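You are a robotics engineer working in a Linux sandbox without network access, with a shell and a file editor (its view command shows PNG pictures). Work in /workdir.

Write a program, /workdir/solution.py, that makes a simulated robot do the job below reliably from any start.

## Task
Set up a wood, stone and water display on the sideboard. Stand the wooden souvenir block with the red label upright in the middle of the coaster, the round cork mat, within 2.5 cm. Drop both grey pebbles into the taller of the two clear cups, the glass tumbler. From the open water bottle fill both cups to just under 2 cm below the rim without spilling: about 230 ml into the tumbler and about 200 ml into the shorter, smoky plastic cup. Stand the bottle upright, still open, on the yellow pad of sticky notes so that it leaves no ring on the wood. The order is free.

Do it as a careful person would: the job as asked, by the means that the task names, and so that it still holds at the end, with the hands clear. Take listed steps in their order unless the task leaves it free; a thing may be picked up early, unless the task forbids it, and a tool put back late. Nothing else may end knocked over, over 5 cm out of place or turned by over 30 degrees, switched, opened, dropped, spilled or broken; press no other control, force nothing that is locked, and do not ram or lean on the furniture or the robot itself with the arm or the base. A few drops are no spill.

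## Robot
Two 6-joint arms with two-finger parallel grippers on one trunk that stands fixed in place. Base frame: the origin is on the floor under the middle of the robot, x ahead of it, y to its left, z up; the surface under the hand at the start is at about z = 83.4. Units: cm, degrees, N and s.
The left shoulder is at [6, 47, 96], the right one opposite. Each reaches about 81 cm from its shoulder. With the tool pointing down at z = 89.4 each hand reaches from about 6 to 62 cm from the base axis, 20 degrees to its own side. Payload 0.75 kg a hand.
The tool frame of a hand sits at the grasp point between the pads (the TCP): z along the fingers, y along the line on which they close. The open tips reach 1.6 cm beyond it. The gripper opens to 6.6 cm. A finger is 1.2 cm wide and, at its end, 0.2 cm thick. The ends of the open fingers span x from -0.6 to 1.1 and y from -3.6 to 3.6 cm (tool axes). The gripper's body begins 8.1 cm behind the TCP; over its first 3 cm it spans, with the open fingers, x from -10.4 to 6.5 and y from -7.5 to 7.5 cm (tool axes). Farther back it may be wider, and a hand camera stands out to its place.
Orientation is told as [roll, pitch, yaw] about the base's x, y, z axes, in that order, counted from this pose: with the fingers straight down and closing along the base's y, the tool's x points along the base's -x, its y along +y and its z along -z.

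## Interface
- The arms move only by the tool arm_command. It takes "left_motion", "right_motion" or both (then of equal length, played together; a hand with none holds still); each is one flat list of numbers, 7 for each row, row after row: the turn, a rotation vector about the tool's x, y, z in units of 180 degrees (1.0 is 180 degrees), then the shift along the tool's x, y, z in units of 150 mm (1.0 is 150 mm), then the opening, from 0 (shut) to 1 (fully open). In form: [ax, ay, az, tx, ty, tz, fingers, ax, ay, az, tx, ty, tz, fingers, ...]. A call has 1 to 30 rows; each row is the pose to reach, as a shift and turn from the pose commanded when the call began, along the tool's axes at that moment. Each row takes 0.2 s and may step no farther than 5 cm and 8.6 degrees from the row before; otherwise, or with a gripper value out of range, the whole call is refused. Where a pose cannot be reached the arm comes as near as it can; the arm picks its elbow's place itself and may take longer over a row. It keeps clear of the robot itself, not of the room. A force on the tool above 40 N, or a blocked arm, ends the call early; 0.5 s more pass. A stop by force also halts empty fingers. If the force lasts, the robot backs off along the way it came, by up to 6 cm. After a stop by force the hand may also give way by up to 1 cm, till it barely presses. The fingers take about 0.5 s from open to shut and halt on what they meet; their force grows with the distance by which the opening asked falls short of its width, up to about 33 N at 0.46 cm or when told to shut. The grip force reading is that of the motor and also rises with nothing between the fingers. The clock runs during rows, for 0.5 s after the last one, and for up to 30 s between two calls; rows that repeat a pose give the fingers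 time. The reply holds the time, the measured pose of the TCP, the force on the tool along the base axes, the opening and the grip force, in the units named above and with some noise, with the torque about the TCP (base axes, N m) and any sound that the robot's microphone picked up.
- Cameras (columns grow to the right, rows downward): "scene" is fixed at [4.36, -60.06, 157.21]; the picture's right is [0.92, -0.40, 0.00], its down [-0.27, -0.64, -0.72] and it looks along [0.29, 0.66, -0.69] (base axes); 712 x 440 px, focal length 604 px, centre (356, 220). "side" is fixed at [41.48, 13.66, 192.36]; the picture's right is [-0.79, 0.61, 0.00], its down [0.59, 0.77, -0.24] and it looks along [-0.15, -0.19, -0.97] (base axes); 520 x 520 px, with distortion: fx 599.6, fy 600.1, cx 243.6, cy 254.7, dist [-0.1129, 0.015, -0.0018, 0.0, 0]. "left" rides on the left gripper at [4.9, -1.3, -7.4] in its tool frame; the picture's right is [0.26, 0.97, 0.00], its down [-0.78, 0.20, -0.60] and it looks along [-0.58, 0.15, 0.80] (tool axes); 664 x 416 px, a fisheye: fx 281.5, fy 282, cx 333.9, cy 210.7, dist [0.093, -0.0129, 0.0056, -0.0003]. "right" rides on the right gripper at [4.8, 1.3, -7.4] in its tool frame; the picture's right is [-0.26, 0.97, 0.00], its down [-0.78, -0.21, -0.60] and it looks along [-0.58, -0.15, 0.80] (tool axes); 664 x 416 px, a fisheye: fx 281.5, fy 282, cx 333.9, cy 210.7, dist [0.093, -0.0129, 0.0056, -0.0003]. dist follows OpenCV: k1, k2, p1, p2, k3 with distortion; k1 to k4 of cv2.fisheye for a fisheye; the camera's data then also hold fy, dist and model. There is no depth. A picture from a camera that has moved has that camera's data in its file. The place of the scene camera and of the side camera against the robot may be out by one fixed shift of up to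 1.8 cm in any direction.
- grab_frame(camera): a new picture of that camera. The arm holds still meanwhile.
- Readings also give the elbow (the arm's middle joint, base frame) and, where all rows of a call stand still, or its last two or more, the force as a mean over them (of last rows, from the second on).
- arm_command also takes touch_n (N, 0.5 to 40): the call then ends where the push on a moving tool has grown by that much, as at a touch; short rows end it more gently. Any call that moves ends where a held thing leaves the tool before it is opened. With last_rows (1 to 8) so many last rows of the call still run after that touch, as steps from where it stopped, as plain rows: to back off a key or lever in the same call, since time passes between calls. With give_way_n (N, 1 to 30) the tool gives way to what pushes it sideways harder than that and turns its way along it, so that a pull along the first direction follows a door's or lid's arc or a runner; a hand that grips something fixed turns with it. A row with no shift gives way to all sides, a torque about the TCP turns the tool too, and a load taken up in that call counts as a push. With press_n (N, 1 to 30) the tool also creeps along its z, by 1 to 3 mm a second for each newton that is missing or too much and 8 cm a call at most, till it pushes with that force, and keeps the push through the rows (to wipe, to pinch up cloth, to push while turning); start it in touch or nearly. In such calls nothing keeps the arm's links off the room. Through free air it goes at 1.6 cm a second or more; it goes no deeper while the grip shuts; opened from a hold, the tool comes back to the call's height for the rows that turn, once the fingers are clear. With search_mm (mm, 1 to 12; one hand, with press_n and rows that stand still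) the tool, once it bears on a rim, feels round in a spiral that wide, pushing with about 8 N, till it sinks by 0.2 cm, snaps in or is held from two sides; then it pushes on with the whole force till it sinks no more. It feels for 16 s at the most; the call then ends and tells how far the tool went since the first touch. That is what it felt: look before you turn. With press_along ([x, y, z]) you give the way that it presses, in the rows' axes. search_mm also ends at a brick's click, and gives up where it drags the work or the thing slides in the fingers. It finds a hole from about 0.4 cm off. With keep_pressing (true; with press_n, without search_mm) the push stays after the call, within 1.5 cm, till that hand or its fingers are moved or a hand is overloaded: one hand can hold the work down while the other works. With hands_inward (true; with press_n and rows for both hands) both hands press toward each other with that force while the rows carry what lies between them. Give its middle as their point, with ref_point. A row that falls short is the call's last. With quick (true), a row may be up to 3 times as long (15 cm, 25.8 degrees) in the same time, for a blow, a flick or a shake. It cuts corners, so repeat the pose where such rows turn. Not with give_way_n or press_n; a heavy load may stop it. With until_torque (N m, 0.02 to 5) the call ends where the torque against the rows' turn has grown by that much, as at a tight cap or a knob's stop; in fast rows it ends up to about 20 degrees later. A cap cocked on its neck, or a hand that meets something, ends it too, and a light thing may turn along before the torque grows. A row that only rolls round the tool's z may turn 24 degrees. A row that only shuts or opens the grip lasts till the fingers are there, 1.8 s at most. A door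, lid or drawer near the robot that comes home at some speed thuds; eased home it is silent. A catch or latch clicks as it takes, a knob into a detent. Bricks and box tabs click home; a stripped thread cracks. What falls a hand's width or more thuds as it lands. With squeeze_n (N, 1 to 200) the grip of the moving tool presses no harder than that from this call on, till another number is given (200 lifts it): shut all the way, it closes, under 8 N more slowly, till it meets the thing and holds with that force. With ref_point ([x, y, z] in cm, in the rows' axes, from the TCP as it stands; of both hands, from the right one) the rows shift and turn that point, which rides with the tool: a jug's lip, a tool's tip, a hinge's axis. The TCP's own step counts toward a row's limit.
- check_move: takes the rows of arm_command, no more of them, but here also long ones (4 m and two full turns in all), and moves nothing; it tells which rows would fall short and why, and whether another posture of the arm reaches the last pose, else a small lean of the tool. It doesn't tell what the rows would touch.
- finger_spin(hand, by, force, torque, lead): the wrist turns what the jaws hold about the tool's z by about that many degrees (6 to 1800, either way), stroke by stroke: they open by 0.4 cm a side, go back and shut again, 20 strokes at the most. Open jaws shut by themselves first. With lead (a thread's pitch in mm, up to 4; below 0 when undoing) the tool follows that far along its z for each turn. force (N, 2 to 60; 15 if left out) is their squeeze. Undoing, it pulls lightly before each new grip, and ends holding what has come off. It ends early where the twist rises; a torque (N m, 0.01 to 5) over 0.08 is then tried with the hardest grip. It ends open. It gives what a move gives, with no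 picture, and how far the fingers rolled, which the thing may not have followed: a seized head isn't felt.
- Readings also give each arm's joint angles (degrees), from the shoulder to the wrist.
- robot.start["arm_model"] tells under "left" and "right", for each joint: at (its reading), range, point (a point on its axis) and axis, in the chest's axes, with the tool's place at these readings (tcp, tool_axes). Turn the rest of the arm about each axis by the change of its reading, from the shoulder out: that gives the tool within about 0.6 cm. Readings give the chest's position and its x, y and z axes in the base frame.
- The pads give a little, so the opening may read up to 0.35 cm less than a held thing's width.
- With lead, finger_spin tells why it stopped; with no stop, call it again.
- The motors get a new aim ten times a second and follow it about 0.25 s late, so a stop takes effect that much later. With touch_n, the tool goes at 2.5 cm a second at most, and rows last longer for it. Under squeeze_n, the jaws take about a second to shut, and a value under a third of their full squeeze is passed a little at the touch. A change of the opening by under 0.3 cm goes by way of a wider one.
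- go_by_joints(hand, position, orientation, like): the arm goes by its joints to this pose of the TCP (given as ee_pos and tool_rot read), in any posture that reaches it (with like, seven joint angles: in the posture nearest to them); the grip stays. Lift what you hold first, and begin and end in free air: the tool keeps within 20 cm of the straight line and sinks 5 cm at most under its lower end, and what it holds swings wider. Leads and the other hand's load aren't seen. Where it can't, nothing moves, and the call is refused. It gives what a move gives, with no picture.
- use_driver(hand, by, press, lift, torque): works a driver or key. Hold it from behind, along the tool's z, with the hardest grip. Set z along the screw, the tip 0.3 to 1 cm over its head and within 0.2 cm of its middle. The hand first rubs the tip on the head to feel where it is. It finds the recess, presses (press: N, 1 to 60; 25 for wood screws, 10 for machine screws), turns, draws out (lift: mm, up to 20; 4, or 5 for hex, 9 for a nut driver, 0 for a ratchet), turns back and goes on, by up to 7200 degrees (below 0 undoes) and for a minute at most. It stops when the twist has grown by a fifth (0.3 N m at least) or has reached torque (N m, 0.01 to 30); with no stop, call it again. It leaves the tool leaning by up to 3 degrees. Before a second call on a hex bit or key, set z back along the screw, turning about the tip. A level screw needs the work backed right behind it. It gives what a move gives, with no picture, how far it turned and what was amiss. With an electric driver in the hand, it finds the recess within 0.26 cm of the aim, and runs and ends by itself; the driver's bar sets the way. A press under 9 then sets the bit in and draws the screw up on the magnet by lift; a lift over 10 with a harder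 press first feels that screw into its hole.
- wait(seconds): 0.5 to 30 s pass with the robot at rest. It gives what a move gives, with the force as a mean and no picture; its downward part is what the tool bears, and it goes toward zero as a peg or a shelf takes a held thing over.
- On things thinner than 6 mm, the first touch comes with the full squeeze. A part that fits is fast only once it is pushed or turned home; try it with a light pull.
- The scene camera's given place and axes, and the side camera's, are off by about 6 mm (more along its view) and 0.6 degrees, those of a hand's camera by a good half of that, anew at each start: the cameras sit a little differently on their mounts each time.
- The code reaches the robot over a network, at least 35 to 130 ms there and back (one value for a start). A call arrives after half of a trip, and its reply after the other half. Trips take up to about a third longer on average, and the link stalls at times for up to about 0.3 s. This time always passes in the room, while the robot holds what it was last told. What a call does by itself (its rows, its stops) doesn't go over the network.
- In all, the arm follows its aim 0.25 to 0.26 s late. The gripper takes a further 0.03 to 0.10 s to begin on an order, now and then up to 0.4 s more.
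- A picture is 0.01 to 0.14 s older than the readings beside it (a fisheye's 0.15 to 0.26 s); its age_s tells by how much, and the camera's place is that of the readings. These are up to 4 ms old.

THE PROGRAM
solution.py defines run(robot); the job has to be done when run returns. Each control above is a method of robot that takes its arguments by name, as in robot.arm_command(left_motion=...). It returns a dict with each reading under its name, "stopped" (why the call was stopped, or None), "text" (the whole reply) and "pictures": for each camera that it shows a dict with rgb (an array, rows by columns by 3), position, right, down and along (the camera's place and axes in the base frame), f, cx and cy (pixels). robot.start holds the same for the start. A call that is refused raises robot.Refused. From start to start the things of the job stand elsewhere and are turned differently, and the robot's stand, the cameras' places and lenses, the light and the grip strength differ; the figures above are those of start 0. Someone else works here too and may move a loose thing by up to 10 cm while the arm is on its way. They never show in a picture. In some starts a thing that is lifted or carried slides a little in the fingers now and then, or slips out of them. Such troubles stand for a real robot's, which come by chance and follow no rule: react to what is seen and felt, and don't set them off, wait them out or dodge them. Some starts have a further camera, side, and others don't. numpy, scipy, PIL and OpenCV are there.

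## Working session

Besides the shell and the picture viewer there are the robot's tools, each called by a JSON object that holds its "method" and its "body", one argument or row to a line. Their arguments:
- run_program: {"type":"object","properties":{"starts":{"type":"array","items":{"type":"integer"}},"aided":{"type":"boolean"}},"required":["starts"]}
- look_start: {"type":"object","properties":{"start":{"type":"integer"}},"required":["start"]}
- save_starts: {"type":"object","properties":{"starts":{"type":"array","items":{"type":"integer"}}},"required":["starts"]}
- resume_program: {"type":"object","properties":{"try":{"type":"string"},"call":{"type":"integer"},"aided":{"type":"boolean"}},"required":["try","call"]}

Start 0 reads:
t: 0.0
left_ee_pos: [30.04, 46.99, 115.79]
left_tool_rot: [0.1, 0.5, 0.1]
left_wrist_force: [-0.8, 0.3, -0.5]
left_ft_torque: [0.0, -0.02, -0.02]
left_grip_width: 6.6
left_finger_force: 0.1
left_joint angles: [0.1, -19.2, 0.0, 90.8, -0.1, 108.9, 0.1]
left_elbow: [1.84, 47.04, 126.15]
right_ee_pos: [29.16, -20.19, 113.36]
right_tool_rot: [-0.5, 0.3, 0.1]
right_wrist_force: [0.5, -0.2, -0.2]
right_ft_torque: [0.09, -0.02, 0.0]
right_grip_width: 6.61
right_finger_force: 0.0
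right_joint angles: [49.2, 1.2, 0.0, 74.4, 0.0, 105.0, 49.1]
right_elbow: [10.38, -41.82, 126.0]
chest position: [0.0, 0.0, 95.99]
chest axes: [[1.0, 0.0, 0.0], [0.0, 1.0, 0.0], [0.0, 0.0, 1.0]]
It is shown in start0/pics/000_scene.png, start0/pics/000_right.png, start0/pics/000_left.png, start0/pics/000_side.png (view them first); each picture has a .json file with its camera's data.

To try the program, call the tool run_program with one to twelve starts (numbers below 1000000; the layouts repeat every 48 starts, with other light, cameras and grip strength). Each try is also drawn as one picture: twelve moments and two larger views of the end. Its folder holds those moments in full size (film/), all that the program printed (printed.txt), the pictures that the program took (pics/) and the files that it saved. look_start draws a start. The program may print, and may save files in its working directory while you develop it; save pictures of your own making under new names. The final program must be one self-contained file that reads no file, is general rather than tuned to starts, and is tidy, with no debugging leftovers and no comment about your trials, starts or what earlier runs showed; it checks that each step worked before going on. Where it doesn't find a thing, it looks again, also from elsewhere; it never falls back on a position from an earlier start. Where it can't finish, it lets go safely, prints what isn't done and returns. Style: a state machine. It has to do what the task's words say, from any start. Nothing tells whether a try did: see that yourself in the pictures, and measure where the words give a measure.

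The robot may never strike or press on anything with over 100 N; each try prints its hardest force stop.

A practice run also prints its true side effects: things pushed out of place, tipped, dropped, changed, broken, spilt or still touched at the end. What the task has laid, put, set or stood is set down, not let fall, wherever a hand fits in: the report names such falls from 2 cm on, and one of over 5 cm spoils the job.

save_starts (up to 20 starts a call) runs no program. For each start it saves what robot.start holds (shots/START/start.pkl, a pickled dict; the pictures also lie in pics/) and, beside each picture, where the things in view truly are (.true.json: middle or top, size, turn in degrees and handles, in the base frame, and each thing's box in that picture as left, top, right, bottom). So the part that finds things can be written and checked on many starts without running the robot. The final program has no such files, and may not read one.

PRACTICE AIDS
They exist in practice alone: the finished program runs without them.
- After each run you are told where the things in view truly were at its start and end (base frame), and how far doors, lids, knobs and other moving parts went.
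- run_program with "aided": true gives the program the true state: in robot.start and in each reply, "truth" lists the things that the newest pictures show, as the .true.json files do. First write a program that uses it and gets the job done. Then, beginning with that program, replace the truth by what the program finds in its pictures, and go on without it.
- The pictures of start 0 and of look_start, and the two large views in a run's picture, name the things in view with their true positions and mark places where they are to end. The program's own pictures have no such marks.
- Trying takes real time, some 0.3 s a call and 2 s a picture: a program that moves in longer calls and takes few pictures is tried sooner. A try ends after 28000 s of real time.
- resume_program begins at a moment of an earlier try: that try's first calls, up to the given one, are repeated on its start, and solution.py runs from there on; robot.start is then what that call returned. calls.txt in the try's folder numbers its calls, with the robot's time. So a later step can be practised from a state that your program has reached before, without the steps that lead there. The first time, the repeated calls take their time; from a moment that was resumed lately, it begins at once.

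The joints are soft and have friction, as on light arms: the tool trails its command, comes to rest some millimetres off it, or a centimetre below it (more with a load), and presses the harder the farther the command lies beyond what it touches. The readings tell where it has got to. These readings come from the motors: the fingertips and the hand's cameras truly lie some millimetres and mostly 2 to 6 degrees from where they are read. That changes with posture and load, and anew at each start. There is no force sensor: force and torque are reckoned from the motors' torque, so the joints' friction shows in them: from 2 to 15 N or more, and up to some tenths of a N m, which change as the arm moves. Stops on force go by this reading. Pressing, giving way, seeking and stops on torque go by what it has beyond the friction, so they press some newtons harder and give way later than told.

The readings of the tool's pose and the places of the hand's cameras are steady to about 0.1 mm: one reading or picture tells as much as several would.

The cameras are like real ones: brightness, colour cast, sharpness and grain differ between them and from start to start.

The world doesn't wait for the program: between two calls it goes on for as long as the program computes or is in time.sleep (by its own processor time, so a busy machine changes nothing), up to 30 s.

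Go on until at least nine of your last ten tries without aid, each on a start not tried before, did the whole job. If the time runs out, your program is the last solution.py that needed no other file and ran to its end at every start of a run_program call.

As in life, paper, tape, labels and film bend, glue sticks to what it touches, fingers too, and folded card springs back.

```bash
cd /workdir; ls -laR . | head -50; cat start0/pics/*.json; nproc; free -g; python3 -V; python3 -c "import cv2, scipy, numpy; print(cv2.__version__, scipy.__version__, numpy.__version__)"; pip list 2>/dev/null
```

```text
.:
total 16
drwxr-xr-x  4 agent agent 4096 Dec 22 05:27 .
drwxr-xr-x 22 root  root  4096 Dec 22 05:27 ..
drwxr-xr-x  2 agent agent 4096 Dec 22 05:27 pics
drwxr-xr-x  3 agent agent 4096 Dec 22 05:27 start0

./pics:
total 8
drwxr-xr-x 2 agent agent 4096 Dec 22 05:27 .
drwxr-xr-x 4 agent agent 4096 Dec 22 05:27 ..

./start0:
total 12
drwxr-xr-x 3 agent agent 4096 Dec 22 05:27 .
drwxr-xr-x 4 agent agent 4096 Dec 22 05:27 ..
drwxr-xr-x 2 agent agent 4096 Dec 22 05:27 pics

./start0/pics:
total 1556
drwxr-xr-x 2 agent agent   4096 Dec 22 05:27 .
drwxr-xr-x 3 agent agent   4096 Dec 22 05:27 ..
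-rw-r--r-- 1 agent agent    271 Jan  1  1970 000_left.json
-rw-r--r-- 1 agent agent 378452 Jan  1  1970 000_left.png
-rw-r--r-- 1 agent agent    273 Jan  1  1970 000_right.json
-rw-r--r-- 1 agent agent 377211 Jan  1  1970 000_right.png
-rw-r--r-- 1 agent agent    195 Jan  1  1970 000_scene.json
-rw-r--r-- 1 agent agent 441679 Jan  1  1970 000_scene.png
-rw-r--r-- 1 agent agent    271 Jan  1  1970 000_side.json
-rw-r--r-- 1 agent agent 363364 Jan  1  1970 000_side.png
{"position": [25.24, 45.57, 123.29], "right": [-0.2564, 0.9665, 0.0034], "down": [0.7806, 0.2049, 0.5905], "along": [0.5701, 0.1541, -0.807], "f": 281.5, "cx": 333.9, "cy": 210.7, "fy": 282.0, "dist": [0.093, -0.0129, 0.0056, -0.0003], "model": "fisheye", "age_s": 0.258}{"position": [24.16, -18.81, 120.8], "right": [0.255, 0.9669, -0.0104], "down": [0.7797, -0.1992, 0.5937], "along": [0.5719, -0.1595, -0.8046], "f": 281.5, "cx": 333.9, "cy": 210.7, "fy": 282.0, "dist": [0.093, -0.0129, 0.0056, -0.0003], "model": "fisheye", "age_s": 0.229}{"position": [4.36, -60.06, 157.21], "right": [0.9184, -0.3956, 0.0], "down": [-0.2742, -0.6366, -0.7208], "along": [0.2851, 0.662, -0.6931], "f": 604.4, "cx": 356.0, "cy": 220.0, "age_s": 0.021}{"position": [41.48, 13.66, 192.36], "right": [-0.7948, 0.6069, 0.0], "down": [0.5892, 0.7716, -0.2398], "along": [-0.1455, -0.1906, -0.9708], "f": 599.6, "cx": 243.6, "cy": 254.7, "fy": 600.1, "dist": [-0.1129, 0.015, -0.0018, 0.0, 0], "model": "radial", "age_s": 0.051}2
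               total        used        free      shared  buff/cache   available
Mem:               3           0           3           0           0           3
Swap:              0           0           0
Python 3.13.15
4.12.0 1.16.1 2.3.5
```

View /workdir/start0/pics/000_scene.png

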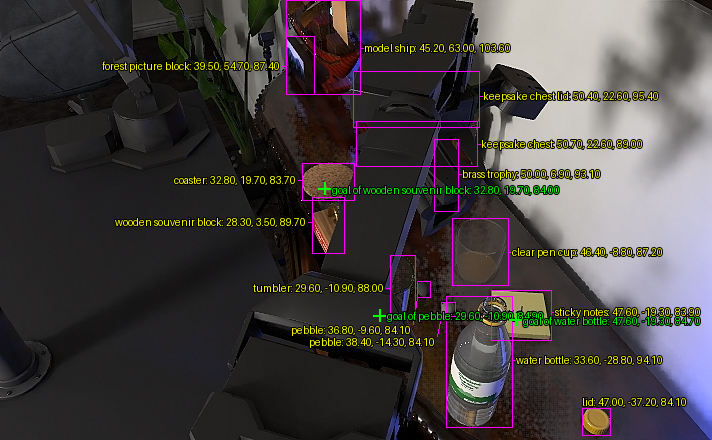

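View /workdir/start0/pics/000_right.png

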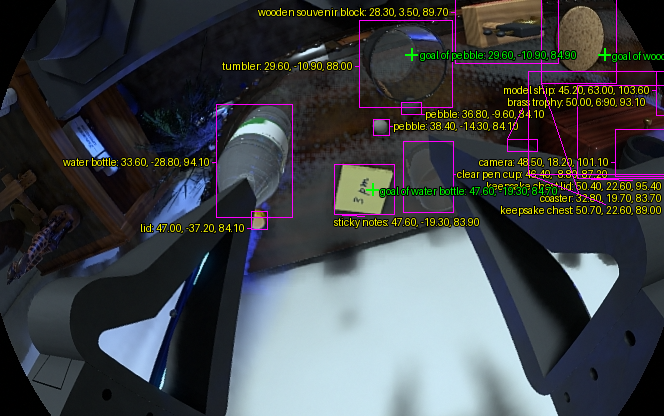

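View /workdir/start0/pics/000_left.png

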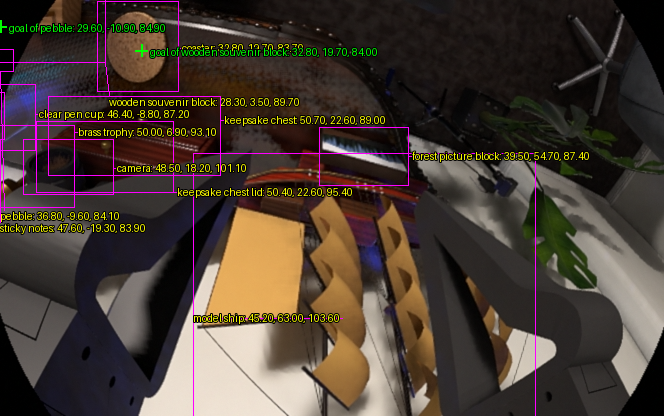

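View /workdir/start0/pics/000_side.png

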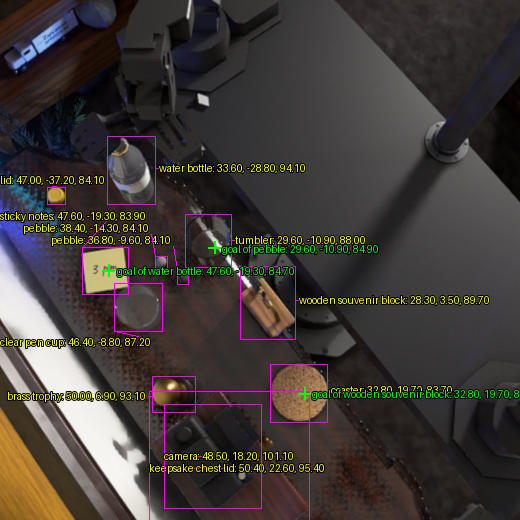

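{"method": "save_starts", "body": {
  "starts": [0,1,2,3,4,5,6,7,8,9,10,11,12,13,14,15,16,17,18,19]
}}

```text
shots/0: start.pkl, pics/000_scene.true.json, pics/000_right.true.json, pics/000_left.true.json, pics/000_side.true.json
shots/1: start.pkl, pics/000_scene.true.json, pics/000_right.true.json, pics/000_left.true.json, pics/000_side.true.json
shots/2: start.pkl, pics/000_scene.true.json, pics/000_right.true.json, pics/000_left.true.json, pics/000_side.true.json
shots/3: start.pkl, pics/000_scene.true.json, pics/000_right.true.json, pics/000_left.true.json, pics/000_side.true.json
shots/4: start.pkl, pics/000_scene.true.json, pics/000_right.true.json, pics/000_left.true.json, pics/000_side.true.json
shots/5: start.pkl, pics/000_scene.true.json, pics/000_right.true.json, pics/000_left.true.json, pics/000_side.true.json
shots/6: start.pkl, pics/000_scene.true.json, pics/000_right.true.json, pics/000_left.true.json, pics/000_side.true.json
shots/7: start.pkl, pics/000_scene.true.json, pics/000_right.true.json, pics/000_left.true.json, pics/000_side.true.json
shots/8: start.pkl, pics/000_scene.true.json, pics/000_right.true.json, pics/000_left.true.json, pics/000_side.true.json
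shots/9: start.pkl, pics/000_scene.true.json, pics/000_right.true.json, pics/000_left.true.json, pics/000_side.true.json
shots/10: start.pkl, pics/000_scene.true.json, pics/000_right.true.json, pics/000_left.true.json, pics/000_side.true.json
shots/11: start.pkl, pics/000_scene.true.json, pics/000_right.true.json, pics/000_left.true.json, pics/000_side.true.json
shots/12: start.pkl, pics/000_scene.true.json, pics/000_right.true.json, pics/000_left.true.json, pics/000_side.true.json
shots/13: start.pkl, pics/000_scene.true.json, pics/000_right.true.json, pics/000_left.true.json, pics/000_side.true.json
shots/14: start.pkl, pics/000_scene.true.json, pics/000_right.true.json, pics/000_left.true.json, pics/000_side.true.json
shots/15: start.pkl, pics/000_scene.true.json, pics/000_right.true.json, pics/000_left.true.json, pics/000_side.true.json
shots/16: start.pkl, pics/000_scene.true.json, pics/000_right.true.json, pics/000_left.true.json, pics/000_side.true.json
shots/17: start.pkl, pics/000_scene.true.json, pics/000_right.true.json, pics/000_left.true.json, pics/000_side.true.json
shots/18: start.pkl, pics/000_scene.true.json, pics/000_right.true.json, pics/000_left.true.json, pics/000_side.true.json
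shots/19: start.pkl, pics/000_scene.true.json, pics/000_right.true.json, pics/000_left.true.json, pics/000_side.true.json
```

```bash
cd /workdir; ls -R shots/0 shots/1; cat shots/0/pics/000_scene.true.json; echo; python3 -c "
import pickle
s=pickle.load(open('shots/0/start.pkl','rb'))
for k,v in s.items():
    if k=='pictures':
        for c,p in v.items(): print(c,{a:(b if a!='rgb' else b.shape) for a,b in p.items()})
    else: print(k,repr(v))
"
```

```text
shots/0:
pics
start.pkl

shots/0/pics:
000_left.json
000_left.png
000_left.true.json
000_right.json
000_right.png
000_right.true.json
000_scene.json
000_scene.png
000_scene.true.json
000_side.json
000_side.png
000_side.true.json

shots/1:
pics
start.pkl

shots/1/pics:
000_left.json
000_left.png
000_left.true.json
000_right.json
000_right.png
000_right.true.json
000_scene.json
000_scene.png
000_scene.true.json
000_side.json
000_side.png
000_side.true.json
{"time_s": 0.0, "things": [{"name": "wooden souvenir block", "centre": [28.3, 3.5, 89.7], "size": [11.8, 5.0, 12.5], "yaw": -90.0, "tilt": 0, "foot_top_z": [83.4, 95.9], "box": [312, 197, 344, 253]}, {"name": "coaster", "top": [32.8, 19.7, 84.0], "size": [8.0, 8.0], "yaw": 27.0}, {"name": "pebble", "centre": [36.8, -9.6, 84.1], "size": [2.8, 2.1, 1.3], "yaw": 67.0, "tilt": 0, "foot_top_z": [83.4, 84.7], "box": [417, 281, 430, 297]}, {"name": "tumbler", "centre": [29.6, -10.9, 88.0], "size": [8.0, 7.8, 9.2], "yaw": 173.0, "tilt": 0, "foot_top_z": [83.4, 92.6], "box": [390, 255, 415, 319]}, {"name": "pebble", "centre": [38.4, -14.3, 84.1], "size": [2.0, 2.3, 1.3], "yaw": -53.0, "tilt": 0, "foot_top_z": [83.4, 84.8], "box": [441, 302, 455, 316]}, {"name": "water bottle", "centre": [33.6, -28.8, 94.1], "size": [6.4, 6.4, 21.3], "yaw": -57.0, "tilt": 0, "foot_top_z":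 [83.4, 104.7], "box": [446, 296, 512, 427]}, {"name": "clear pen cup", "centre": [46.4, -8.8, 87.2], "size": [7.6, 7.4, 7.5], "yaw": 2.0, "tilt": 0, "foot_top_z": [83.4, 91.0], "box": [452, 218, 508, 285]}, {"name": "sticky notes", "centre": [47.6, -19.3, 83.9], "size": [7.6, 7.6, 1.0], "yaw": 152.0, "tilt": 0, "foot_top_z": [83.4, 84.4], "box": [491, 290, 551, 340]}, {"name": "model ship", "centre": [45.2, 63.0, 103.6], "size": [46.5, 14.3, 40.3], "yaw": -90.0, "tilt": 0, "foot_top_z": [83.4, 123.8], "box": [286, 0, 360, 94]}, {"name": "forest picture block", "centre": [39.5, 54.7, 87.4], "size": [11.6, 2.0, 7.9], "yaw": -90.0, "tilt": 0, "foot_top_z": [83.4, 91.3], "box": [286, 36, 314, 94]}, {"name": "keepsake chest lid", "centre": [50.4, 22.6, 95.4], "handles": [[42.2, 22.6, 95.4]], "moves": "turns", "axis": [0.0, 1.0, 0.0], "pivot": [57.5, 22.6, 94.6], "now": -0.0, "shut_open": [0.0, 92.0], "box": [353, 71, 479, 127]}, {"name": "camera", "centre": [48.5, 18.2, 101.1], "size": [12.8, 11.3, 10.0], "yaw": -90.0, "tilt": 0, "foot_top_z": [96.1, 106.1]}, {"name": "lid", "centre": [47.0, -37.2, 84.1], "size": [3.2, 3.2, 1.3], "yaw": -90.0, "tilt": 0, "foot_top_z": [83.4, 84.7], "box": [582, 408, 610, 435]}, {"name": "brass trophy", "centre": [50.0, 6.9, 93.1], "size": [6.0, 6.0, 19.4], "yaw": -90.0, "tilt": 0, "foot_top_z": [83.4, 102.8], "box": [434, 139, 458, 211]}, {"name": "coaster", "centre": [32.8, 19.7, 83.7], "size": [10.0, 10.0, 0.6], "yaw": 27.0, "tilt": 0, "foot_top_z": [83.4, 84.0], "box": [302, 163, 354, 200]}, {"name": "keepsake chest", "centre": [50.7, 22.6, 89.0], "size": [22.0, 13.5, 11.1], "yaw": -90.0, "tilt": 0, "foot_top_z": [83.4, 94.5], "box": [356, 121, 477, 166]}]}
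stopped None
text 't: 0.0\nleft_ee_pos: [30.04, 46.99, 115.79]\nleft_tool_rot: [0.1, 0.5, 0.1]\nleft_wrist_force: [-0.8, 0.3, -0.5]\nleft_ft_torque: [0.0, -0.02, -0.02]\nleft_grip_width: 6.6\nleft_finger_force: 0.1\nleft_joint angles: [0.1, -19.2, 0.0, 90.8, -0.1, 108.9, 0.1]\nleft_elbow: [1.84, 47.04, 126.15]\nright_ee_pos: [29.16, -20.19, 113.36]\nright_tool_rot: [-0.5, 0.3, 0.1]\nright_wrist_force: [0.5, -0.2, -0.2]\nright_ft_torque: [0.09, -0.02, 0.0]\nright_grip_width: 6.61\nright_finger_force: 0.0\nright_joint angles: [49.2, 1.2, 0.0, 74.4, 0.0, 105.0, 49.1]\nright_elbow: [10.38, -41.82, 126.0]\nchest position: [0.0, 0.0, 95.99]\nchest axes: [[1.0, 0.0, 0.0], [0.0, 1.0, 0.0], [0.0, 0.0, 1.0]]'
t 0.0
left_ee_pos [30.04, 46.99, 115.79]
left_tool_rot [0.1, 0.5, 0.1]
left_wrist_force [-0.8, 0.3, -0.5]
left_ft_torque [0.0, -0.02, -0.02]
left_grip_width 6.6
left_finger_force 0.1
left_joint angles [0.1, -19.2, 0.0, 90.8, -0.1, 108.9, 0.1]
left_elbow [1.84, 47.04, 126.15]
right_ee_pos [29.16, -20.19, 113.36]
right_tool_rot [-0.5, 0.3, 0.1]
right_wrist_force [0.5, -0.2, -0.2]
right_ft_torque [0.09, -0.02, 0.0]
right_grip_width 6.61
right_finger_force 0.0
right_joint angles [49.2, 1.2, 0.0, 74.4, 0.0, 105.0, 49.1]
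right_elbow [10.38, -41.82, 126.0]
chest position [0.0, 0.0, 95.99]
chest axes [[1.0, 0.0, 0.0], [0.0, 1.0, 0.0], [0.0, 0.0, 1.0]]
scene {'position': array([  4.36, -60.06, 157.21]), 'right': array([ 0.9184, -0.3956,  0.    ]), 'down': array([-0.2742, -0.6366, -0.7208]), 'along': array([ 0.2851,  0.662 , -0.6931]), 'f': 604.4, 'cx': 356.0, 'cy': 220.0, 'age_s': 0.021, 'rgb': (440, 712, 3)}
right {'position': array([ 24.16, -18.81, 120.8 ]), 'right': array([ 0.255 ,  0.9669, -0.0104]), 'down': array([ 0.7797, -0.1992,  0.5937]), 'along': array([ 0.5719, -0.1595, -0.8046]), 'f': 281.5, 'cx': 333.9, 'cy': 210.7, 'fy': 282.0, 'dist': array([ 0.093 , -0.0129,  0.0056, -0.0003]), 'model': 'fisheye', 'age_s': 0.229, 'rgb': (416, 664, 3)}
left {'position': array([ 25.24,  45.57, 123.29]), 'right': array([-0.2564,  0.9665,  0.0034]), 'down': array([0.7806, 0.2049, 0.5905]), 'along': array([ 0.5701,  0.1541, -0.807 ]), 'f': 281.5, 'cx': 333.9, 'cy': 210.7, 'fy': 282.0, 'dist': array([ 0.093 , -0.0129,  0.0056, -0.0003]), 'model': 'fisheye', 'age_s': 0.258, 'rgb': (416, 664, 3)}
side {'position': array([ 41.48,  13.66, 192.36]), 'right': array([-0.7948,  0.6069,  0.    ]), 'down': array([ 0.5892,  0.7716, -0.2398]), 'along': array([-0.1455, -0.1906, -0.9708]), 'f': 599.6, 'cx': 243.6, 'cy': 254.7, 'fy': 600.1, 'dist': array([-0.1129,  0.015 , -0.0018,  0.    ,  0.    ]), 'model': 'radial', 'age_s': 0.051, 'rgb': (520, 520, 3)}
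arm_model {'left': {'at': [0.13, -19.22, 0.0, 90.81, -0.12, 108.91, 0.12], 'range': [[-175.0, 175.0], [-104.0, 70.0], [0.0, 0.0], [2.0, 178.0], [-175.0, 175.0], [-105.0, 126.0], [-175.0, 175.0]], 'point': [[6.0, 47.0, -4.81], [6.0, 47.0, 0.0], [6.0, 47.0, 0.0], [1.75, 47.01, 30.29], [20.73, 46.97, 36.61], [30.21, 46.95, 39.76], [30.12, 46.97, 29.29]], 'axis': [[0.0, 0.0, -1.0], [0.0022, 1.0, 0.0], [0.0, 0.0, 0.0], [0.0022, 1.0, 0.0], [-0.9488, 0.0021, -0.3158], [0.0016, 1.0, 0.0019], [0.0088, -0.0019, 1.0]], 'slides': [False, False, False, False, False, False, False], 'tcp': [30.05, 46.98, 19.79], 'tool_axes': [[-1.0, -0.0013, 0.008], [-0.0013, 1.0, 0.0019], [-0.008, 0.0019, -1.0]]}, 'right': {'at': [49.22, 1.23, 0.0, 74.38, -0.03, 105.01, 49.07], 'range': [[-175.0, 175.0], [-104.0, 70.0], [0.0, 0.0], [2.0, 178.0], [-175.0, 175.0], [-105.0, 126.0], [-175.0, 175.0]], 'point': [[6.0, -47.0, -4.8], [6.0, -47.0, 0.0], [6.0, -47.0, 0.0], [10.31, -42.0, 29.87], [22.96, -27.33, 34.83], [29.29, -20.0, 37.32], [29.22, -20.09, 26.85]], 'axis': [[0.0, 0.0, 1.0], [-0.7572, 0.6531, 0.0], [0.0, 0.0, 0.0], [-0.7572, 0.6531, 0.0], [0.6327, 0.7335, 0.2485], [-0.7571, 0.6533, -0.0006], [-0.0067, -0.0086, -0.9999]], 'slides': [False, False, False, False, False, False, False], 'tcp': [29.16, -20.17, 17.35], 'tool_axes': [[-1.0, -0.0017, 0.0059], [-0.0017, 1.0, -0.0086], [-0.0059, -0.0086, -0.9999]]}}
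```

{"method": "save_starts", "body": {
  "starts": [20,21,22,23,24,25,26,27,28,29,30,31,32,33,34,35,36,37,38,39]
}}

```text
shots/20: start.pkl, pics/000_scene.true.json, pics/000_right.true.json, pics/000_left.true.json, pics/000_side.true.json
shots/21: start.pkl, pics/000_scene.true.json, pics/000_right.true.json, pics/000_left.true.json, pics/000_side.true.json
shots/22: start.pkl, pics/000_scene.true.json, pics/000_right.true.json, pics/000_left.true.json, pics/000_side.true.json
shots/23: start.pkl, pics/000_scene.true.json, pics/000_right.true.json, pics/000_left.true.json, pics/000_side.true.json
shots/24: start.pkl, pics/000_scene.true.json, pics/000_right.true.json, pics/000_left.true.json, pics/000_side.true.json
shots/25: start.pkl, pics/000_scene.true.json, pics/000_right.true.json, pics/000_left.true.json, pics/000_side.true.json
shots/26: start.pkl, pics/000_scene.true.json, pics/000_right.true.json, pics/000_left.true.json, pics/000_side.true.json
shots/27: start.pkl, pics/000_scene.true.json, pics/000_right.true.json, pics/000_left.true.json, pics/000_side.true.json
shots/28: start.pkl, pics/000_scene.true.json, pics/000_right.true.json, pics/000_left.true.json, pics/000_side.true.json
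shots/29: start.pkl, pics/000_scene.true.json, pics/000_right.true.json, pics/000_left.true.json, pics/000_side.true.json
shots/30: start.pkl, pics/000_scene.true.json, pics/000_right.true.json, pics/000_left.true.json, pics/000_side.true.json
shots/31: start.pkl, pics/000_scene.true.json, pics/000_right.true.json, pics/000_left.true.json, pics/000_side.true.json
shots/32: start.pkl, pics/000_scene.true.json, pics/000_right.true.json, pics/000_left.true.json, pics/000_side.true.json
shots/33: start.pkl, pics/000_scene.true.json, pics/000_right.true.json, pics/000_left.true.json, pics/000_side.true.json
shots/34: start.pkl, pics/000_scene.true.json, pics/000_right.true.json, pics/000_left.true.json, pics/000_side.true.json
shots/35: start.pkl, pics/000_scene.true.json, pics/000_right.true.json, pics/000_left.true.json, pics/000_side.true.json
shots/36: start.pkl, pics/000_scene.true.json, pics/000_right.true.json, pics/000_left.true.json, pics/000_side.true.json
shots/37: start.pkl, pics/000_scene.true.json, pics/000_right.true.json, pics/000_left.true.json, pics/000_side.true.json
shots/38: start.pkl, pics/000_scene.true.json, pics/000_right.true.json, pics/000_left.true.json, pics/000_side.true.json
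shots/39: start.pkl, pics/000_scene.true.json, pics/000_right.true.json, pics/000_left.true.json, pics/000_side.true.json
```

{"method": "save_starts", "body": {
  "starts": [40,41,42,43,44,45,46,47,48,49,50,51,52,53,54,55,56,57,58,59]
}}

```text
shots/40: start.pkl, pics/000_scene.true.json, pics/000_right.true.json, pics/000_left.true.json, pics/000_side.true.json
shots/41: start.pkl, pics/000_scene.true.json, pics/000_right.true.json, pics/000_left.true.json, pics/000_side.true.json
shots/42: start.pkl, pics/000_scene.true.json, pics/000_right.true.json, pics/000_left.true.json, pics/000_side.true.json
shots/43: start.pkl, pics/000_scene.true.json, pics/000_right.true.json, pics/000_left.true.json, pics/000_side.true.json
shots/44: start.pkl, pics/000_scene.true.json, pics/000_right.true.json, pics/000_left.true.json, pics/000_side.true.json
shots/45: start.pkl, pics/000_scene.true.json, pics/000_right.true.json, pics/000_left.true.json, pics/000_side.true.json
shots/46: start.pkl, pics/000_scene.true.json, pics/000_right.true.json, pics/000_left.true.json, pics/000_side.true.json
shots/47: start.pkl, pics/000_scene.true.json, pics/000_right.true.json, pics/000_left.true.json, pics/000_side.true.json
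shots/48: start.pkl, pics/000_scene.true.json, pics/000_right.true.json, pics/000_left.true.json, pics/000_side.true.json
shots/49: start.pkl, pics/000_scene.true.json, pics/000_right.true.json, pics/000_left.true.json, pics/000_side.true.json
shots/50: start.pkl, pics/000_scene.true.json, pics/000_right.true.json, pics/000_left.true.json, pics/000_side.true.json
shots/51: start.pkl, pics/000_scene.true.json, pics/000_right.true.json, pics/000_left.true.json, pics/000_side.true.json
shots/52: start.pkl, pics/000_scene.true.json, pics/000_right.true.json, pics/000_left.true.json, pics/000_side.true.json
shots/53: start.pkl, pics/000_scene.true.json, pics/000_right.true.json, pics/000_left.true.json, pics/000_side.true.json
shots/54: start.pkl, pics/000_scene.true.json, pics/000_right.true.json, pics/000_left.true.json, pics/000_side.true.json
shots/55: start.pkl, pics/000_scene.true.json, pics/000_right.true.json, pics/000_left.true.json, pics/000_side.true.json
shots/56: start.pkl, pics/000_scene.true.json, pics/000_right.true.json, pics/000_left.true.json, pics/000_side.true.json
shots/57: start.pkl, pics/000_scene.true.json, pics/000_right.true.json, pics/000_left.true.json, pics/000_side.true.json
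shots/58: start.pkl, pics/000_scene.true.json, pics/000_right.true.json, pics/000_left.true.json, pics/000_side.true.json
shots/59: start.pkl, pics/000_scene.true.json, pics/000_right.true.json, pics/000_left.true.json, pics/000_side.true.json
```

```bash
cd /workdir; mkdir -p dev v; cat > dev/tl.py <<'E'
import pickle, json, glob, os, numpy as np
def load(s):
    st=pickle.load(open(f'/workdir/shots/{s}/start.pkl','rb'))
    th={}
    for f in sorted(glob.glob(f'/workdir/shots/{s}/pics/*.true.json')):
        for t in json.load(open(f))['things']:
            n=t['name']
            if 'centre' not in t: continue
            if n=='pebble':
                th.setdefault('pebbles',{})[tuple(t['centre'])]=t
            else: th[n]=t
    return st,th
E
python3 - <<'E'
import sys; sys.path.insert(0,'dev')
from tl import *
names=set()
for s in range(60):
    st,th=load(s)
    names|=set(th)
    def c(n): 
        t=th.get(n)
        return '%5.1f,%5.1f'%tuple(t['centre'][:2]) if t else '    -      '
    print(s,'side' if 'side' in st['pictures'] else '    ','z',th['water bottle']['foot_top_z'][0],'blk',c('wooden souvenir block'),'%4d'%th['wooden souvenir block']['yaw'],th['wooden souvenir block']['tilt'],'cst',c('coaster'),'tum',c('tumbler'),'cup',c('clear pen cup'),'bot',c('water bottle'),'pad',c('sticky notes'),'lid',c('lid'),'peb',[k[:2] for k in th.get('pebbles',{})])
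print(names)
E
```

```text
0 side z 83.4 blk  28.3,  3.5  -90 0 cst  32.8, 19.7 tum  29.6,-10.9 cup  46.4, -8.8 bot  33.6,-28.8 pad  47.6,-19.3 lid  47.0,-37.2 peb [(36.8, -9.6), (38.4, -14.3)]
1 side z 83.4 blk  39.3,  2.9  -90 0 cst  35.3, 36.4 tum  29.7, -0.8 cup  49.4,  4.0 bot  43.6,-18.6 pad  54.9,-17.8 lid  47.0,-28.0 peb [(35.3, -8.5), (27.2, -12.1)]
2 side z 83.4 blk  37.5, -4.0  -90 0 cst     -       tum  30.2,-15.6 cup  47.6,-10.4 bot  41.0,-31.5 pad  52.5,-34.8 lid  47.0,-43.4 peb [(33.6, -25.3), (50.9, -22.8)]
3 side z 83.4 blk  45.1, -4.9  -90 0 cst     -       tum  39.0,-25.7 cup  59.5,-21.5 bot  45.7,-40.9 pad  60.1,-35.1 lid  52.0,-53.7 peb [(34.2, -33.2), (52.1, -36.6)]
4 side z 83.4 blk  37.5, -5.5  -90 0 cst     -       tum  36.6,-20.4 cup  54.2,-25.1 bot  42.2,-43.8 pad  53.9,-44.0 lid  47.0,-52.2 peb [(45.3, -36.2), (31.0, -32.3)]
5 side z 83.4 blk  41.3, 13.1  -90 0 cst  36.8, 28.5 tum  39.0, -2.4 cup  49.4, -2.9 bot  38.4,-24.2 pad  52.8,-20.1 lid  52.0,-30.4 peb [(34.2, -10.1), (40.4, -17.1)]
6 side z 83.4 blk  36.7,  4.9  -90 0 cst  32.1, 26.4 tum  38.4,-10.0 cup  49.5, -7.1 bot  33.4,-21.2 pad  53.7,-22.3 lid  47.0,-38.8 peb [(46.8, -20.2), (50.3, -30.3)]
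7 side z 83.4 blk  42.7, -6.3  -90 0 cst     -       tum  39.0,-22.1 cup  49.6,-22.6 bot  43.5,-40.8 pad  55.0,-35.6 lid  52.0,-50.1 peb [(38.9, -29.8), (35.6, -34.6)]
8 side z 83.4 blk  33.1, 13.3  -90 0 cst  33.1, 26.7 tum  35.2,-12.6 cup  52.9, -7.7 bot  38.5,-41.3 pad  51.8,-23.3 lid  47.0,-39.9 peb [(28.9, -23.4), (40.5, -23.8)]
9 side z 83.4 blk  37.5,-13.1  -90 0 cst     -       tum  35.6,-25.5 cup  49.4,-18.5 bot  45.1,-45.5 pad  53.7,-29.6 lid  47.0,-52.5 peb [(34.4, -38.9), (30.0, -33.7)]
10 side z 83.4 blk  37.5, -1.9  -90 0 cst  32.1, 28.0 tum  30.5,-13.9 cup  50.2, -7.1 bot  39.4,-30.5 pad  52.2,-32.3 lid  47.0,-41.2 peb [(36.8, -23.6), (41.4, -14.5)]
11 side z 83.4 blk  30.3, 13.5  -90 0 cst  36.1, 34.3 tum  34.0,  0.5 cup  48.1, -2.3 bot  41.0,-18.5 pad  49.7,-17.7 lid  47.0,-27.5 peb [(30.8, -11.6), (34.2, -17.6)]
12 side z 83.4 blk  37.5, -8.9  -90 0 cst  35.6, 20.2 tum  39.9,-25.6 cup  54.2,-15.9 bot  40.1,-37.7 pad  52.8,-39.8 lid  47.0,-48.3 peb [(30.9, -32.4), (43.3, -17.1)]
13 side z 83.4 blk  39.8, -7.1  -90 0 cst  33.3, 17.3 tum  29.3,-15.9 cup  52.0,-17.8 bot  39.1,-28.2 pad  49.2,-29.7 lid  47.0,-50.1 peb [(35.7, -34.4), (31.7, -34.0)]
14 side z 83.4 blk  37.5,-12.7  -90 0 cst     -       tum  30.8,-25.0 cup  47.0,-17.6 bot  50.8,-44.5 pad  42.6,-31.3 lid  47.0,-52.0 peb [(32.2, -36.5), (40.3, -47.8)]
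15 side z 83.4 blk  36.1,  1.4  -90 0 cst  35.6, 22.5 tum  37.2,-10.8 cup  49.9,-10.0 bot  37.5,-34.2 pad  49.3,-22.2 lid  47.0,-41.2 peb [(29.5, -25.1), (51.1, -31.5)]
16 side z 83.4 blk  32.3, 15.0  -90 0 cst  32.8, 29.5 tum  35.3, -6.2 cup  46.2, -8.1 bot  33.0,-20.0 pad  54.6,-24.6 lid  47.0,-33.1 peb [(33.5, -28.0), (40.8, -17.1)]
17 side z 83.4 blk  37.5, -3.3  -90 0 cst  35.7, 21.5 tum  37.6,-15.8 cup  51.3, -8.7 bot  40.5,-32.5 pad  55.0,-34.2 lid  47.0,-42.7 peb [(29.6, -12.7), (34.6, -25.1)]
18 side z 83.4 blk  34.2, -0.1  -90 0 cst  30.8, 19.9 tum  40.1,-16.0 cup  53.1, -7.1 bot  40.0,-26.4 pad  53.7,-21.7 lid  47.0,-39.3 peb [(29.0, -9.4), (33.7, -30.9)]
19 side z 83.4 blk  37.5, -5.3  -90 0 cst     -       tum  34.1,-17.9 cup  50.0,-13.0 bot  38.7,-35.7 pad  52.1,-30.6 lid  47.0,-44.7 peb [(28.1, -27.1), (49.7, -20.9)]
20 side z 83.4 blk  48.0,  4.4  -90 0 cst  46.3, 21.7 tum  42.5,-11.8 cup  64.2, -7.6 bot  51.9,-30.1 pad  65.4,-26.3 lid     -       peb [(50.3, -22.5), (65.2, -17.6)]
21 side z 83.4 blk  32.7,  6.9  -90 0 cst  34.9, 25.7 tum  30.0, -8.6 cup  55.7, -2.1 bot  52.5,-28.5 pad  48.9,-12.4 lid  47.0,-35.3 peb [(27.6, -19.4), (38.3, -28.5)]
22 side z 83.4 blk  35.5, -4.5  -90 0 cst     -       tum  30.3,-18.0 cup  48.8,-11.0 bot  36.8,-38.0 pad  51.8,-42.1 lid  43.3,-46.0 peb [(39.7, -22.9), (29.2, -33.1)]
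23 side z 83.4 blk  31.1, 13.3  -90 0 cst  36.2, 30.7 tum  30.3, -9.4 cup  55.0, -7.7 bot  35.1,-30.5 pad  43.4,-16.2 lid  47.0,-33.7 peb [(26.9, -19.5), (47.7, -24.9)]
24 side z 83.4 blk  42.7,  4.0  -90 0 cst  37.3, 19.1 tum  38.8,-16.3 cup  59.2, -7.8 bot  42.8,-36.7 pad  60.0,-34.9 lid  52.0,-39.6 peb [(34.7, -24.0), (59.1, -18.9)]
25 side z 83.4 blk  37.0,  2.0  -90 0 cst  30.5, 18.0 tum  38.6,-13.5 cup  53.8, -9.8 bot  41.0,-39.3 pad  54.6,-21.8 lid  49.6,-41.0 peb [(29.8, -8.4), (51.8, -30.4)]
26 side z 83.4 blk  31.2,  0.3  -90 0 cst     -       tum  29.7,-19.3 cup  50.5,-18.1 bot  34.0,-36.1 pad  52.5,-36.4 lid  43.5,-46.0 peb [(34.9, -27.3), (40.3, -28.8)]
27 side z 83.4 blk  37.5, -7.4  -90 0 cst     -       tum  34.0,-18.7 cup  47.6,-12.0 bot  39.5,-37.7 pad  55.0,-33.8 lid  47.0,-46.7 peb [(29.6, -26.4), (50.7, -24.1)]
28 side z 83.4 blk  38.6, -2.0  -90 0 cst  37.8, 17.3 tum  36.2,-15.2 cup  55.4,-20.7 bot  44.8,-37.3 pad  55.1,-31.9 lid  52.0,-45.0 peb [(39.8, -27.5), (46.1, -19.4)]
29 side z 83.4 blk  28.7, -1.0  -90 0 cst     -       tum  32.9,-20.1 cup  48.4,-12.0 bot  39.9,-37.3 pad  51.3,-28.9 lid  42.5,-46.0 peb [(28.9, -31.1), (36.3, -29.0)]
30 side z 83.4 blk  37.5, -8.5  -90 0 cst  30.8, 16.0 tum  34.0,-19.8 cup  49.7,-17.4 bot  40.0,-35.9 pad  55.9,-33.3 lid  47.0,-47.8 peb [(29.1, -27.9), (48.1, -39.9)]
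31 side z 83.4 blk  36.3,  3.9  -90 0 cst  35.7, 32.9 tum  34.3, -8.0 cup  56.6, -6.0 bot  49.4,-29.3 pad  51.1,-18.3 lid  47.3,-36.0 peb [(42.5, -23.7), (46.7, -5.4)]
32 side z 83.4 blk  28.8,  4.9  -90 0 cst  32.5, 23.9 tum  32.2,-11.8 cup  50.1, -8.3 bot  38.1,-35.5 pad  52.4,-29.3 lid  47.0,-38.7 peb [(37.6, -27.5), (27.0, -22.9)]
33 side z 83.4 blk  28.8, -2.0  -90 0 cst  31.4, 16.3 tum  34.0,-17.0 cup  50.4,-15.4 bot  43.7,-36.5 pad  54.1,-27.0 lid  47.0,-45.0 peb [(36.8, -24.1), (34.0, -35.2)]
34 side z 83.4 blk  39.9,  3.1  -90 0 cst  31.0, 21.7 tum  29.7, -9.9 cup  50.5, -9.3 bot  43.8,-27.9 pad  54.5,-34.4 lid  47.0,-39.7 peb [(36.5, -21.3), (41.1, -12.0)]
35 side z 83.4 blk  32.6, -2.9  -90 0 cst     -       tum  35.1,-17.8 cup  53.6,-12.0 bot  50.2,-34.4 pad  51.9,-25.7 lid  47.0,-45.8 peb [(34.4, -36.4), (32.9, -27.0)]
36 side z 83.4 blk  37.5, -7.9  -90 0 cst     -       tum  35.9,-19.3 cup  48.9,-18.2 bot  39.9,-35.1 pad  53.1,-33.1 lid  47.0,-47.3 peb [(34.0, -27.9), (39.6, -28.2)]
37 side z 83.4 blk  28.9,  3.2  -90 0 cst  31.8, 22.6 tum  38.7, -6.2 cup  51.5,-10.2 bot  38.2,-24.4 pad  49.0,-28.2 lid  42.9,-36.0 peb [(32.2, -15.5), (30.0, -23.0)]
38 side z 83.4 blk  29.0,  9.0  -90 0 cst  33.2, 31.9 tum  31.7, -7.4 cup  50.2, -0.7 bot  37.5,-25.9 pad  53.4,-22.6 lid  47.0,-32.9 peb [(36.8, -19.5), (45.0, -20.6)]
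39 side z 83.4 blk  37.1,  2.3  -90 0 cst     -       tum  33.5,-10.1 cup  55.3,-11.2 bot  39.6,-31.3 pad  52.0,-32.6 lid  47.0,-41.6 peb [(36.7, -21.4), (46.9, -22.6)]
40 side z 83.4 blk  40.2, -1.6  -90 0 cst  35.7, 24.0 tum  30.4, -9.8 cup  49.7,-13.5 bot  40.7,-37.4 pad  46.9,-23.1 lid  49.7,-41.0 peb [(38.3, -21.3), (37.2, -27.7)]
41 side z 83.4 blk  34.8,  6.4  -90 0 cst  35.7, 29.2 tum  31.4, -6.3 cup  45.7, -1.5 bot  35.9,-34.4 pad  53.1,-19.8 lid  47.0,-35.9 peb [(35.0, -26.9), (43.4, -14.8)]
42 side z 83.4 blk  30.7, -3.1  -90 0 cst     -       tum  30.3,-18.0 cup  50.2,-27.2 bot  36.7,-33.1 pad  52.0,-39.0 lid  43.3,-46.0 peb [(30.3, -25.8), (29.1, -31.1)]
43 side z 83.4 blk  32.0,  6.3  -90 0 cst  31.4, 24.5 tum  39.2, -6.4 cup  53.8, -5.9 bot  35.3,-26.9 pad  53.2,-25.0 lid  47.0,-37.3 peb [(30.8, -15.3), (43.8, -31.7)]
44 side z 83.4 blk  43.4, -4.7  -90 0 cst  35.4, 19.6 tum  35.3,-19.9 cup  54.2,-19.9 bot  39.6,-36.7 pad  53.5,-33.2 lid  48.6,-46.0 peb [(35.2, -28.9), (42.4, -20.2)]
45 side z 83.4 blk  35.0, -6.0  -90 0 cst  37.2, 21.9 tum  34.2,-18.9 cup  47.9, -7.0 bot  39.1,-36.8 pad  49.1,-29.1 lid  47.0,-42.8 peb [(36.2, -26.8), (48.3, -19.3)]
46 side z 83.4 blk  37.3,  4.3  -90 0 cst  30.5, 21.7 tum  32.4,-13.3 cup  51.6, -6.0 bot  37.8,-34.9 pad  51.2,-18.0 lid  47.0,-37.7 peb [(34.5, -22.2), (42.5, -24.7)]
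47 side z 83.4 blk  46.0, -2.3  -90 0 cst  35.6, 17.8 tum  35.5,-17.2 cup  56.7,-14.0 bot  44.2,-41.8 pad  57.0,-24.9 lid  52.0,-40.0 peb [(34.8, -27.8), (47.7, -22.4)]
48 side z 83.4 blk  28.3,  3.5  -90 0 cst  32.8, 19.7 tum  29.6,-10.9 cup  46.4, -8.8 bot  33.6,-28.8 pad  47.6,-19.3 lid  47.0,-37.2 peb [(36.8, -9.6), (38.4, -14.3)]
49 side z 83.4 blk  39.3,  2.9  -90 0 cst  35.3, 36.4 tum  29.7, -0.8 cup  49.4,  4.0 bot  43.6,-18.6 pad  54.9,-17.8 lid  47.0,-28.0 peb [(35.3, -8.5), (27.2, -12.1)]
50 side z 83.4 blk  37.5, -4.0  -90 0 cst     -       tum  30.2,-15.6 cup  47.6,-10.4 bot  41.0,-31.5 pad  52.5,-34.8 lid  47.0,-43.4 peb [(33.6, -25.3), (50.9, -22.8)]
51 side z 83.4 blk  45.1, -4.9  -90 0 cst     -       tum  39.0,-25.7 cup  59.5,-21.5 bot  45.7,-40.9 pad  60.1,-35.1 lid  52.0,-53.7 peb [(34.2, -33.2), (52.1, -36.6)]
52 side z 83.4 blk  37.5, -5.5  -90 0 cst     -       tum  36.6,-20.4 cup  54.2,-25.1 bot  42.2,-43.8 pad  53.9,-44.0 lid  47.0,-52.2 peb [(45.3, -36.2), (31.0, -32.3)]
53 side z 83.4 blk  41.3, 13.1  -90 0 cst  36.8, 28.5 tum  39.0, -2.4 cup  49.4, -2.9 bot  38.4,-24.2 pad  52.8,-20.1 lid  52.0,-30.4 peb [(34.2, -10.1), (40.4, -17.1)]
54 side z 83.4 blk  36.7,  4.9  -90 0 cst  32.1, 26.4 tum  38.4,-10.0 cup  49.5, -7.1 bot  33.4,-21.2 pad  53.7,-22.3 lid  47.0,-38.8 peb [(46.8, -20.2), (50.3, -30.3)]
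55 side z 83.4 blk  42.7, -6.3  -90 0 cst     -       tum  39.0,-22.1 cup  49.6,-22.6 bot  43.5,-40.8 pad  55.0,-35.6 lid  52.0,-50.1 peb [(38.9, -29.8), (35.6, -34.6)]
56 side z 83.4 blk  33.1, 13.3  -90 0 cst  33.1, 26.7 tum  35.2,-12.6 cup  52.9, -7.7 bot  38.5,-41.3 pad  51.8,-23.3 lid  47.0,-39.9 peb [(28.9, -23.4), (40.5, -23.8)]
57 side z 83.4 blk  37.5,-13.1  -90 0 cst     -       tum  35.6,-25.5 cup  49.4,-18.5 bot  45.1,-45.5 pad  53.7,-29.6 lid  47.0,-52.5 peb [(34.4, -38.9), (30.0, -33.7)]
58 side z 83.4 blk  37.5, -1.9  -90 0 cst  32.1, 28.0 tum  30.5,-13.9 cup  50.2, -7.1 bot  39.4,-30.5 pad  52.2,-32.3 lid  47.0,-41.2 peb [(36.8, -23.6), (41.4, -14.5)]
59 side z 83.4 blk  30.3, 13.5  -90 0 cst  36.1, 34.3 tum  34.0,  0.5 cup  48.1, -2.3 bot  41.0,-18.5 pad  49.7,-17.7 lid  47.0,-27.5 peb [(30.8, -11.6), (34.2, -17.6)]
{'pebbles', 'tumbler', 'coaster', 'forest picture block', 'water bottle', 'keepsake chest lid', 'keepsake chest', 'model ship', 'right light bar button', 'keepsake chest drawer', 'lid', 'sticky notes', 'brass trophy', 'clear pen cup', 'camera', 'sideboard drawer', 'wooden souvenir block'}
```

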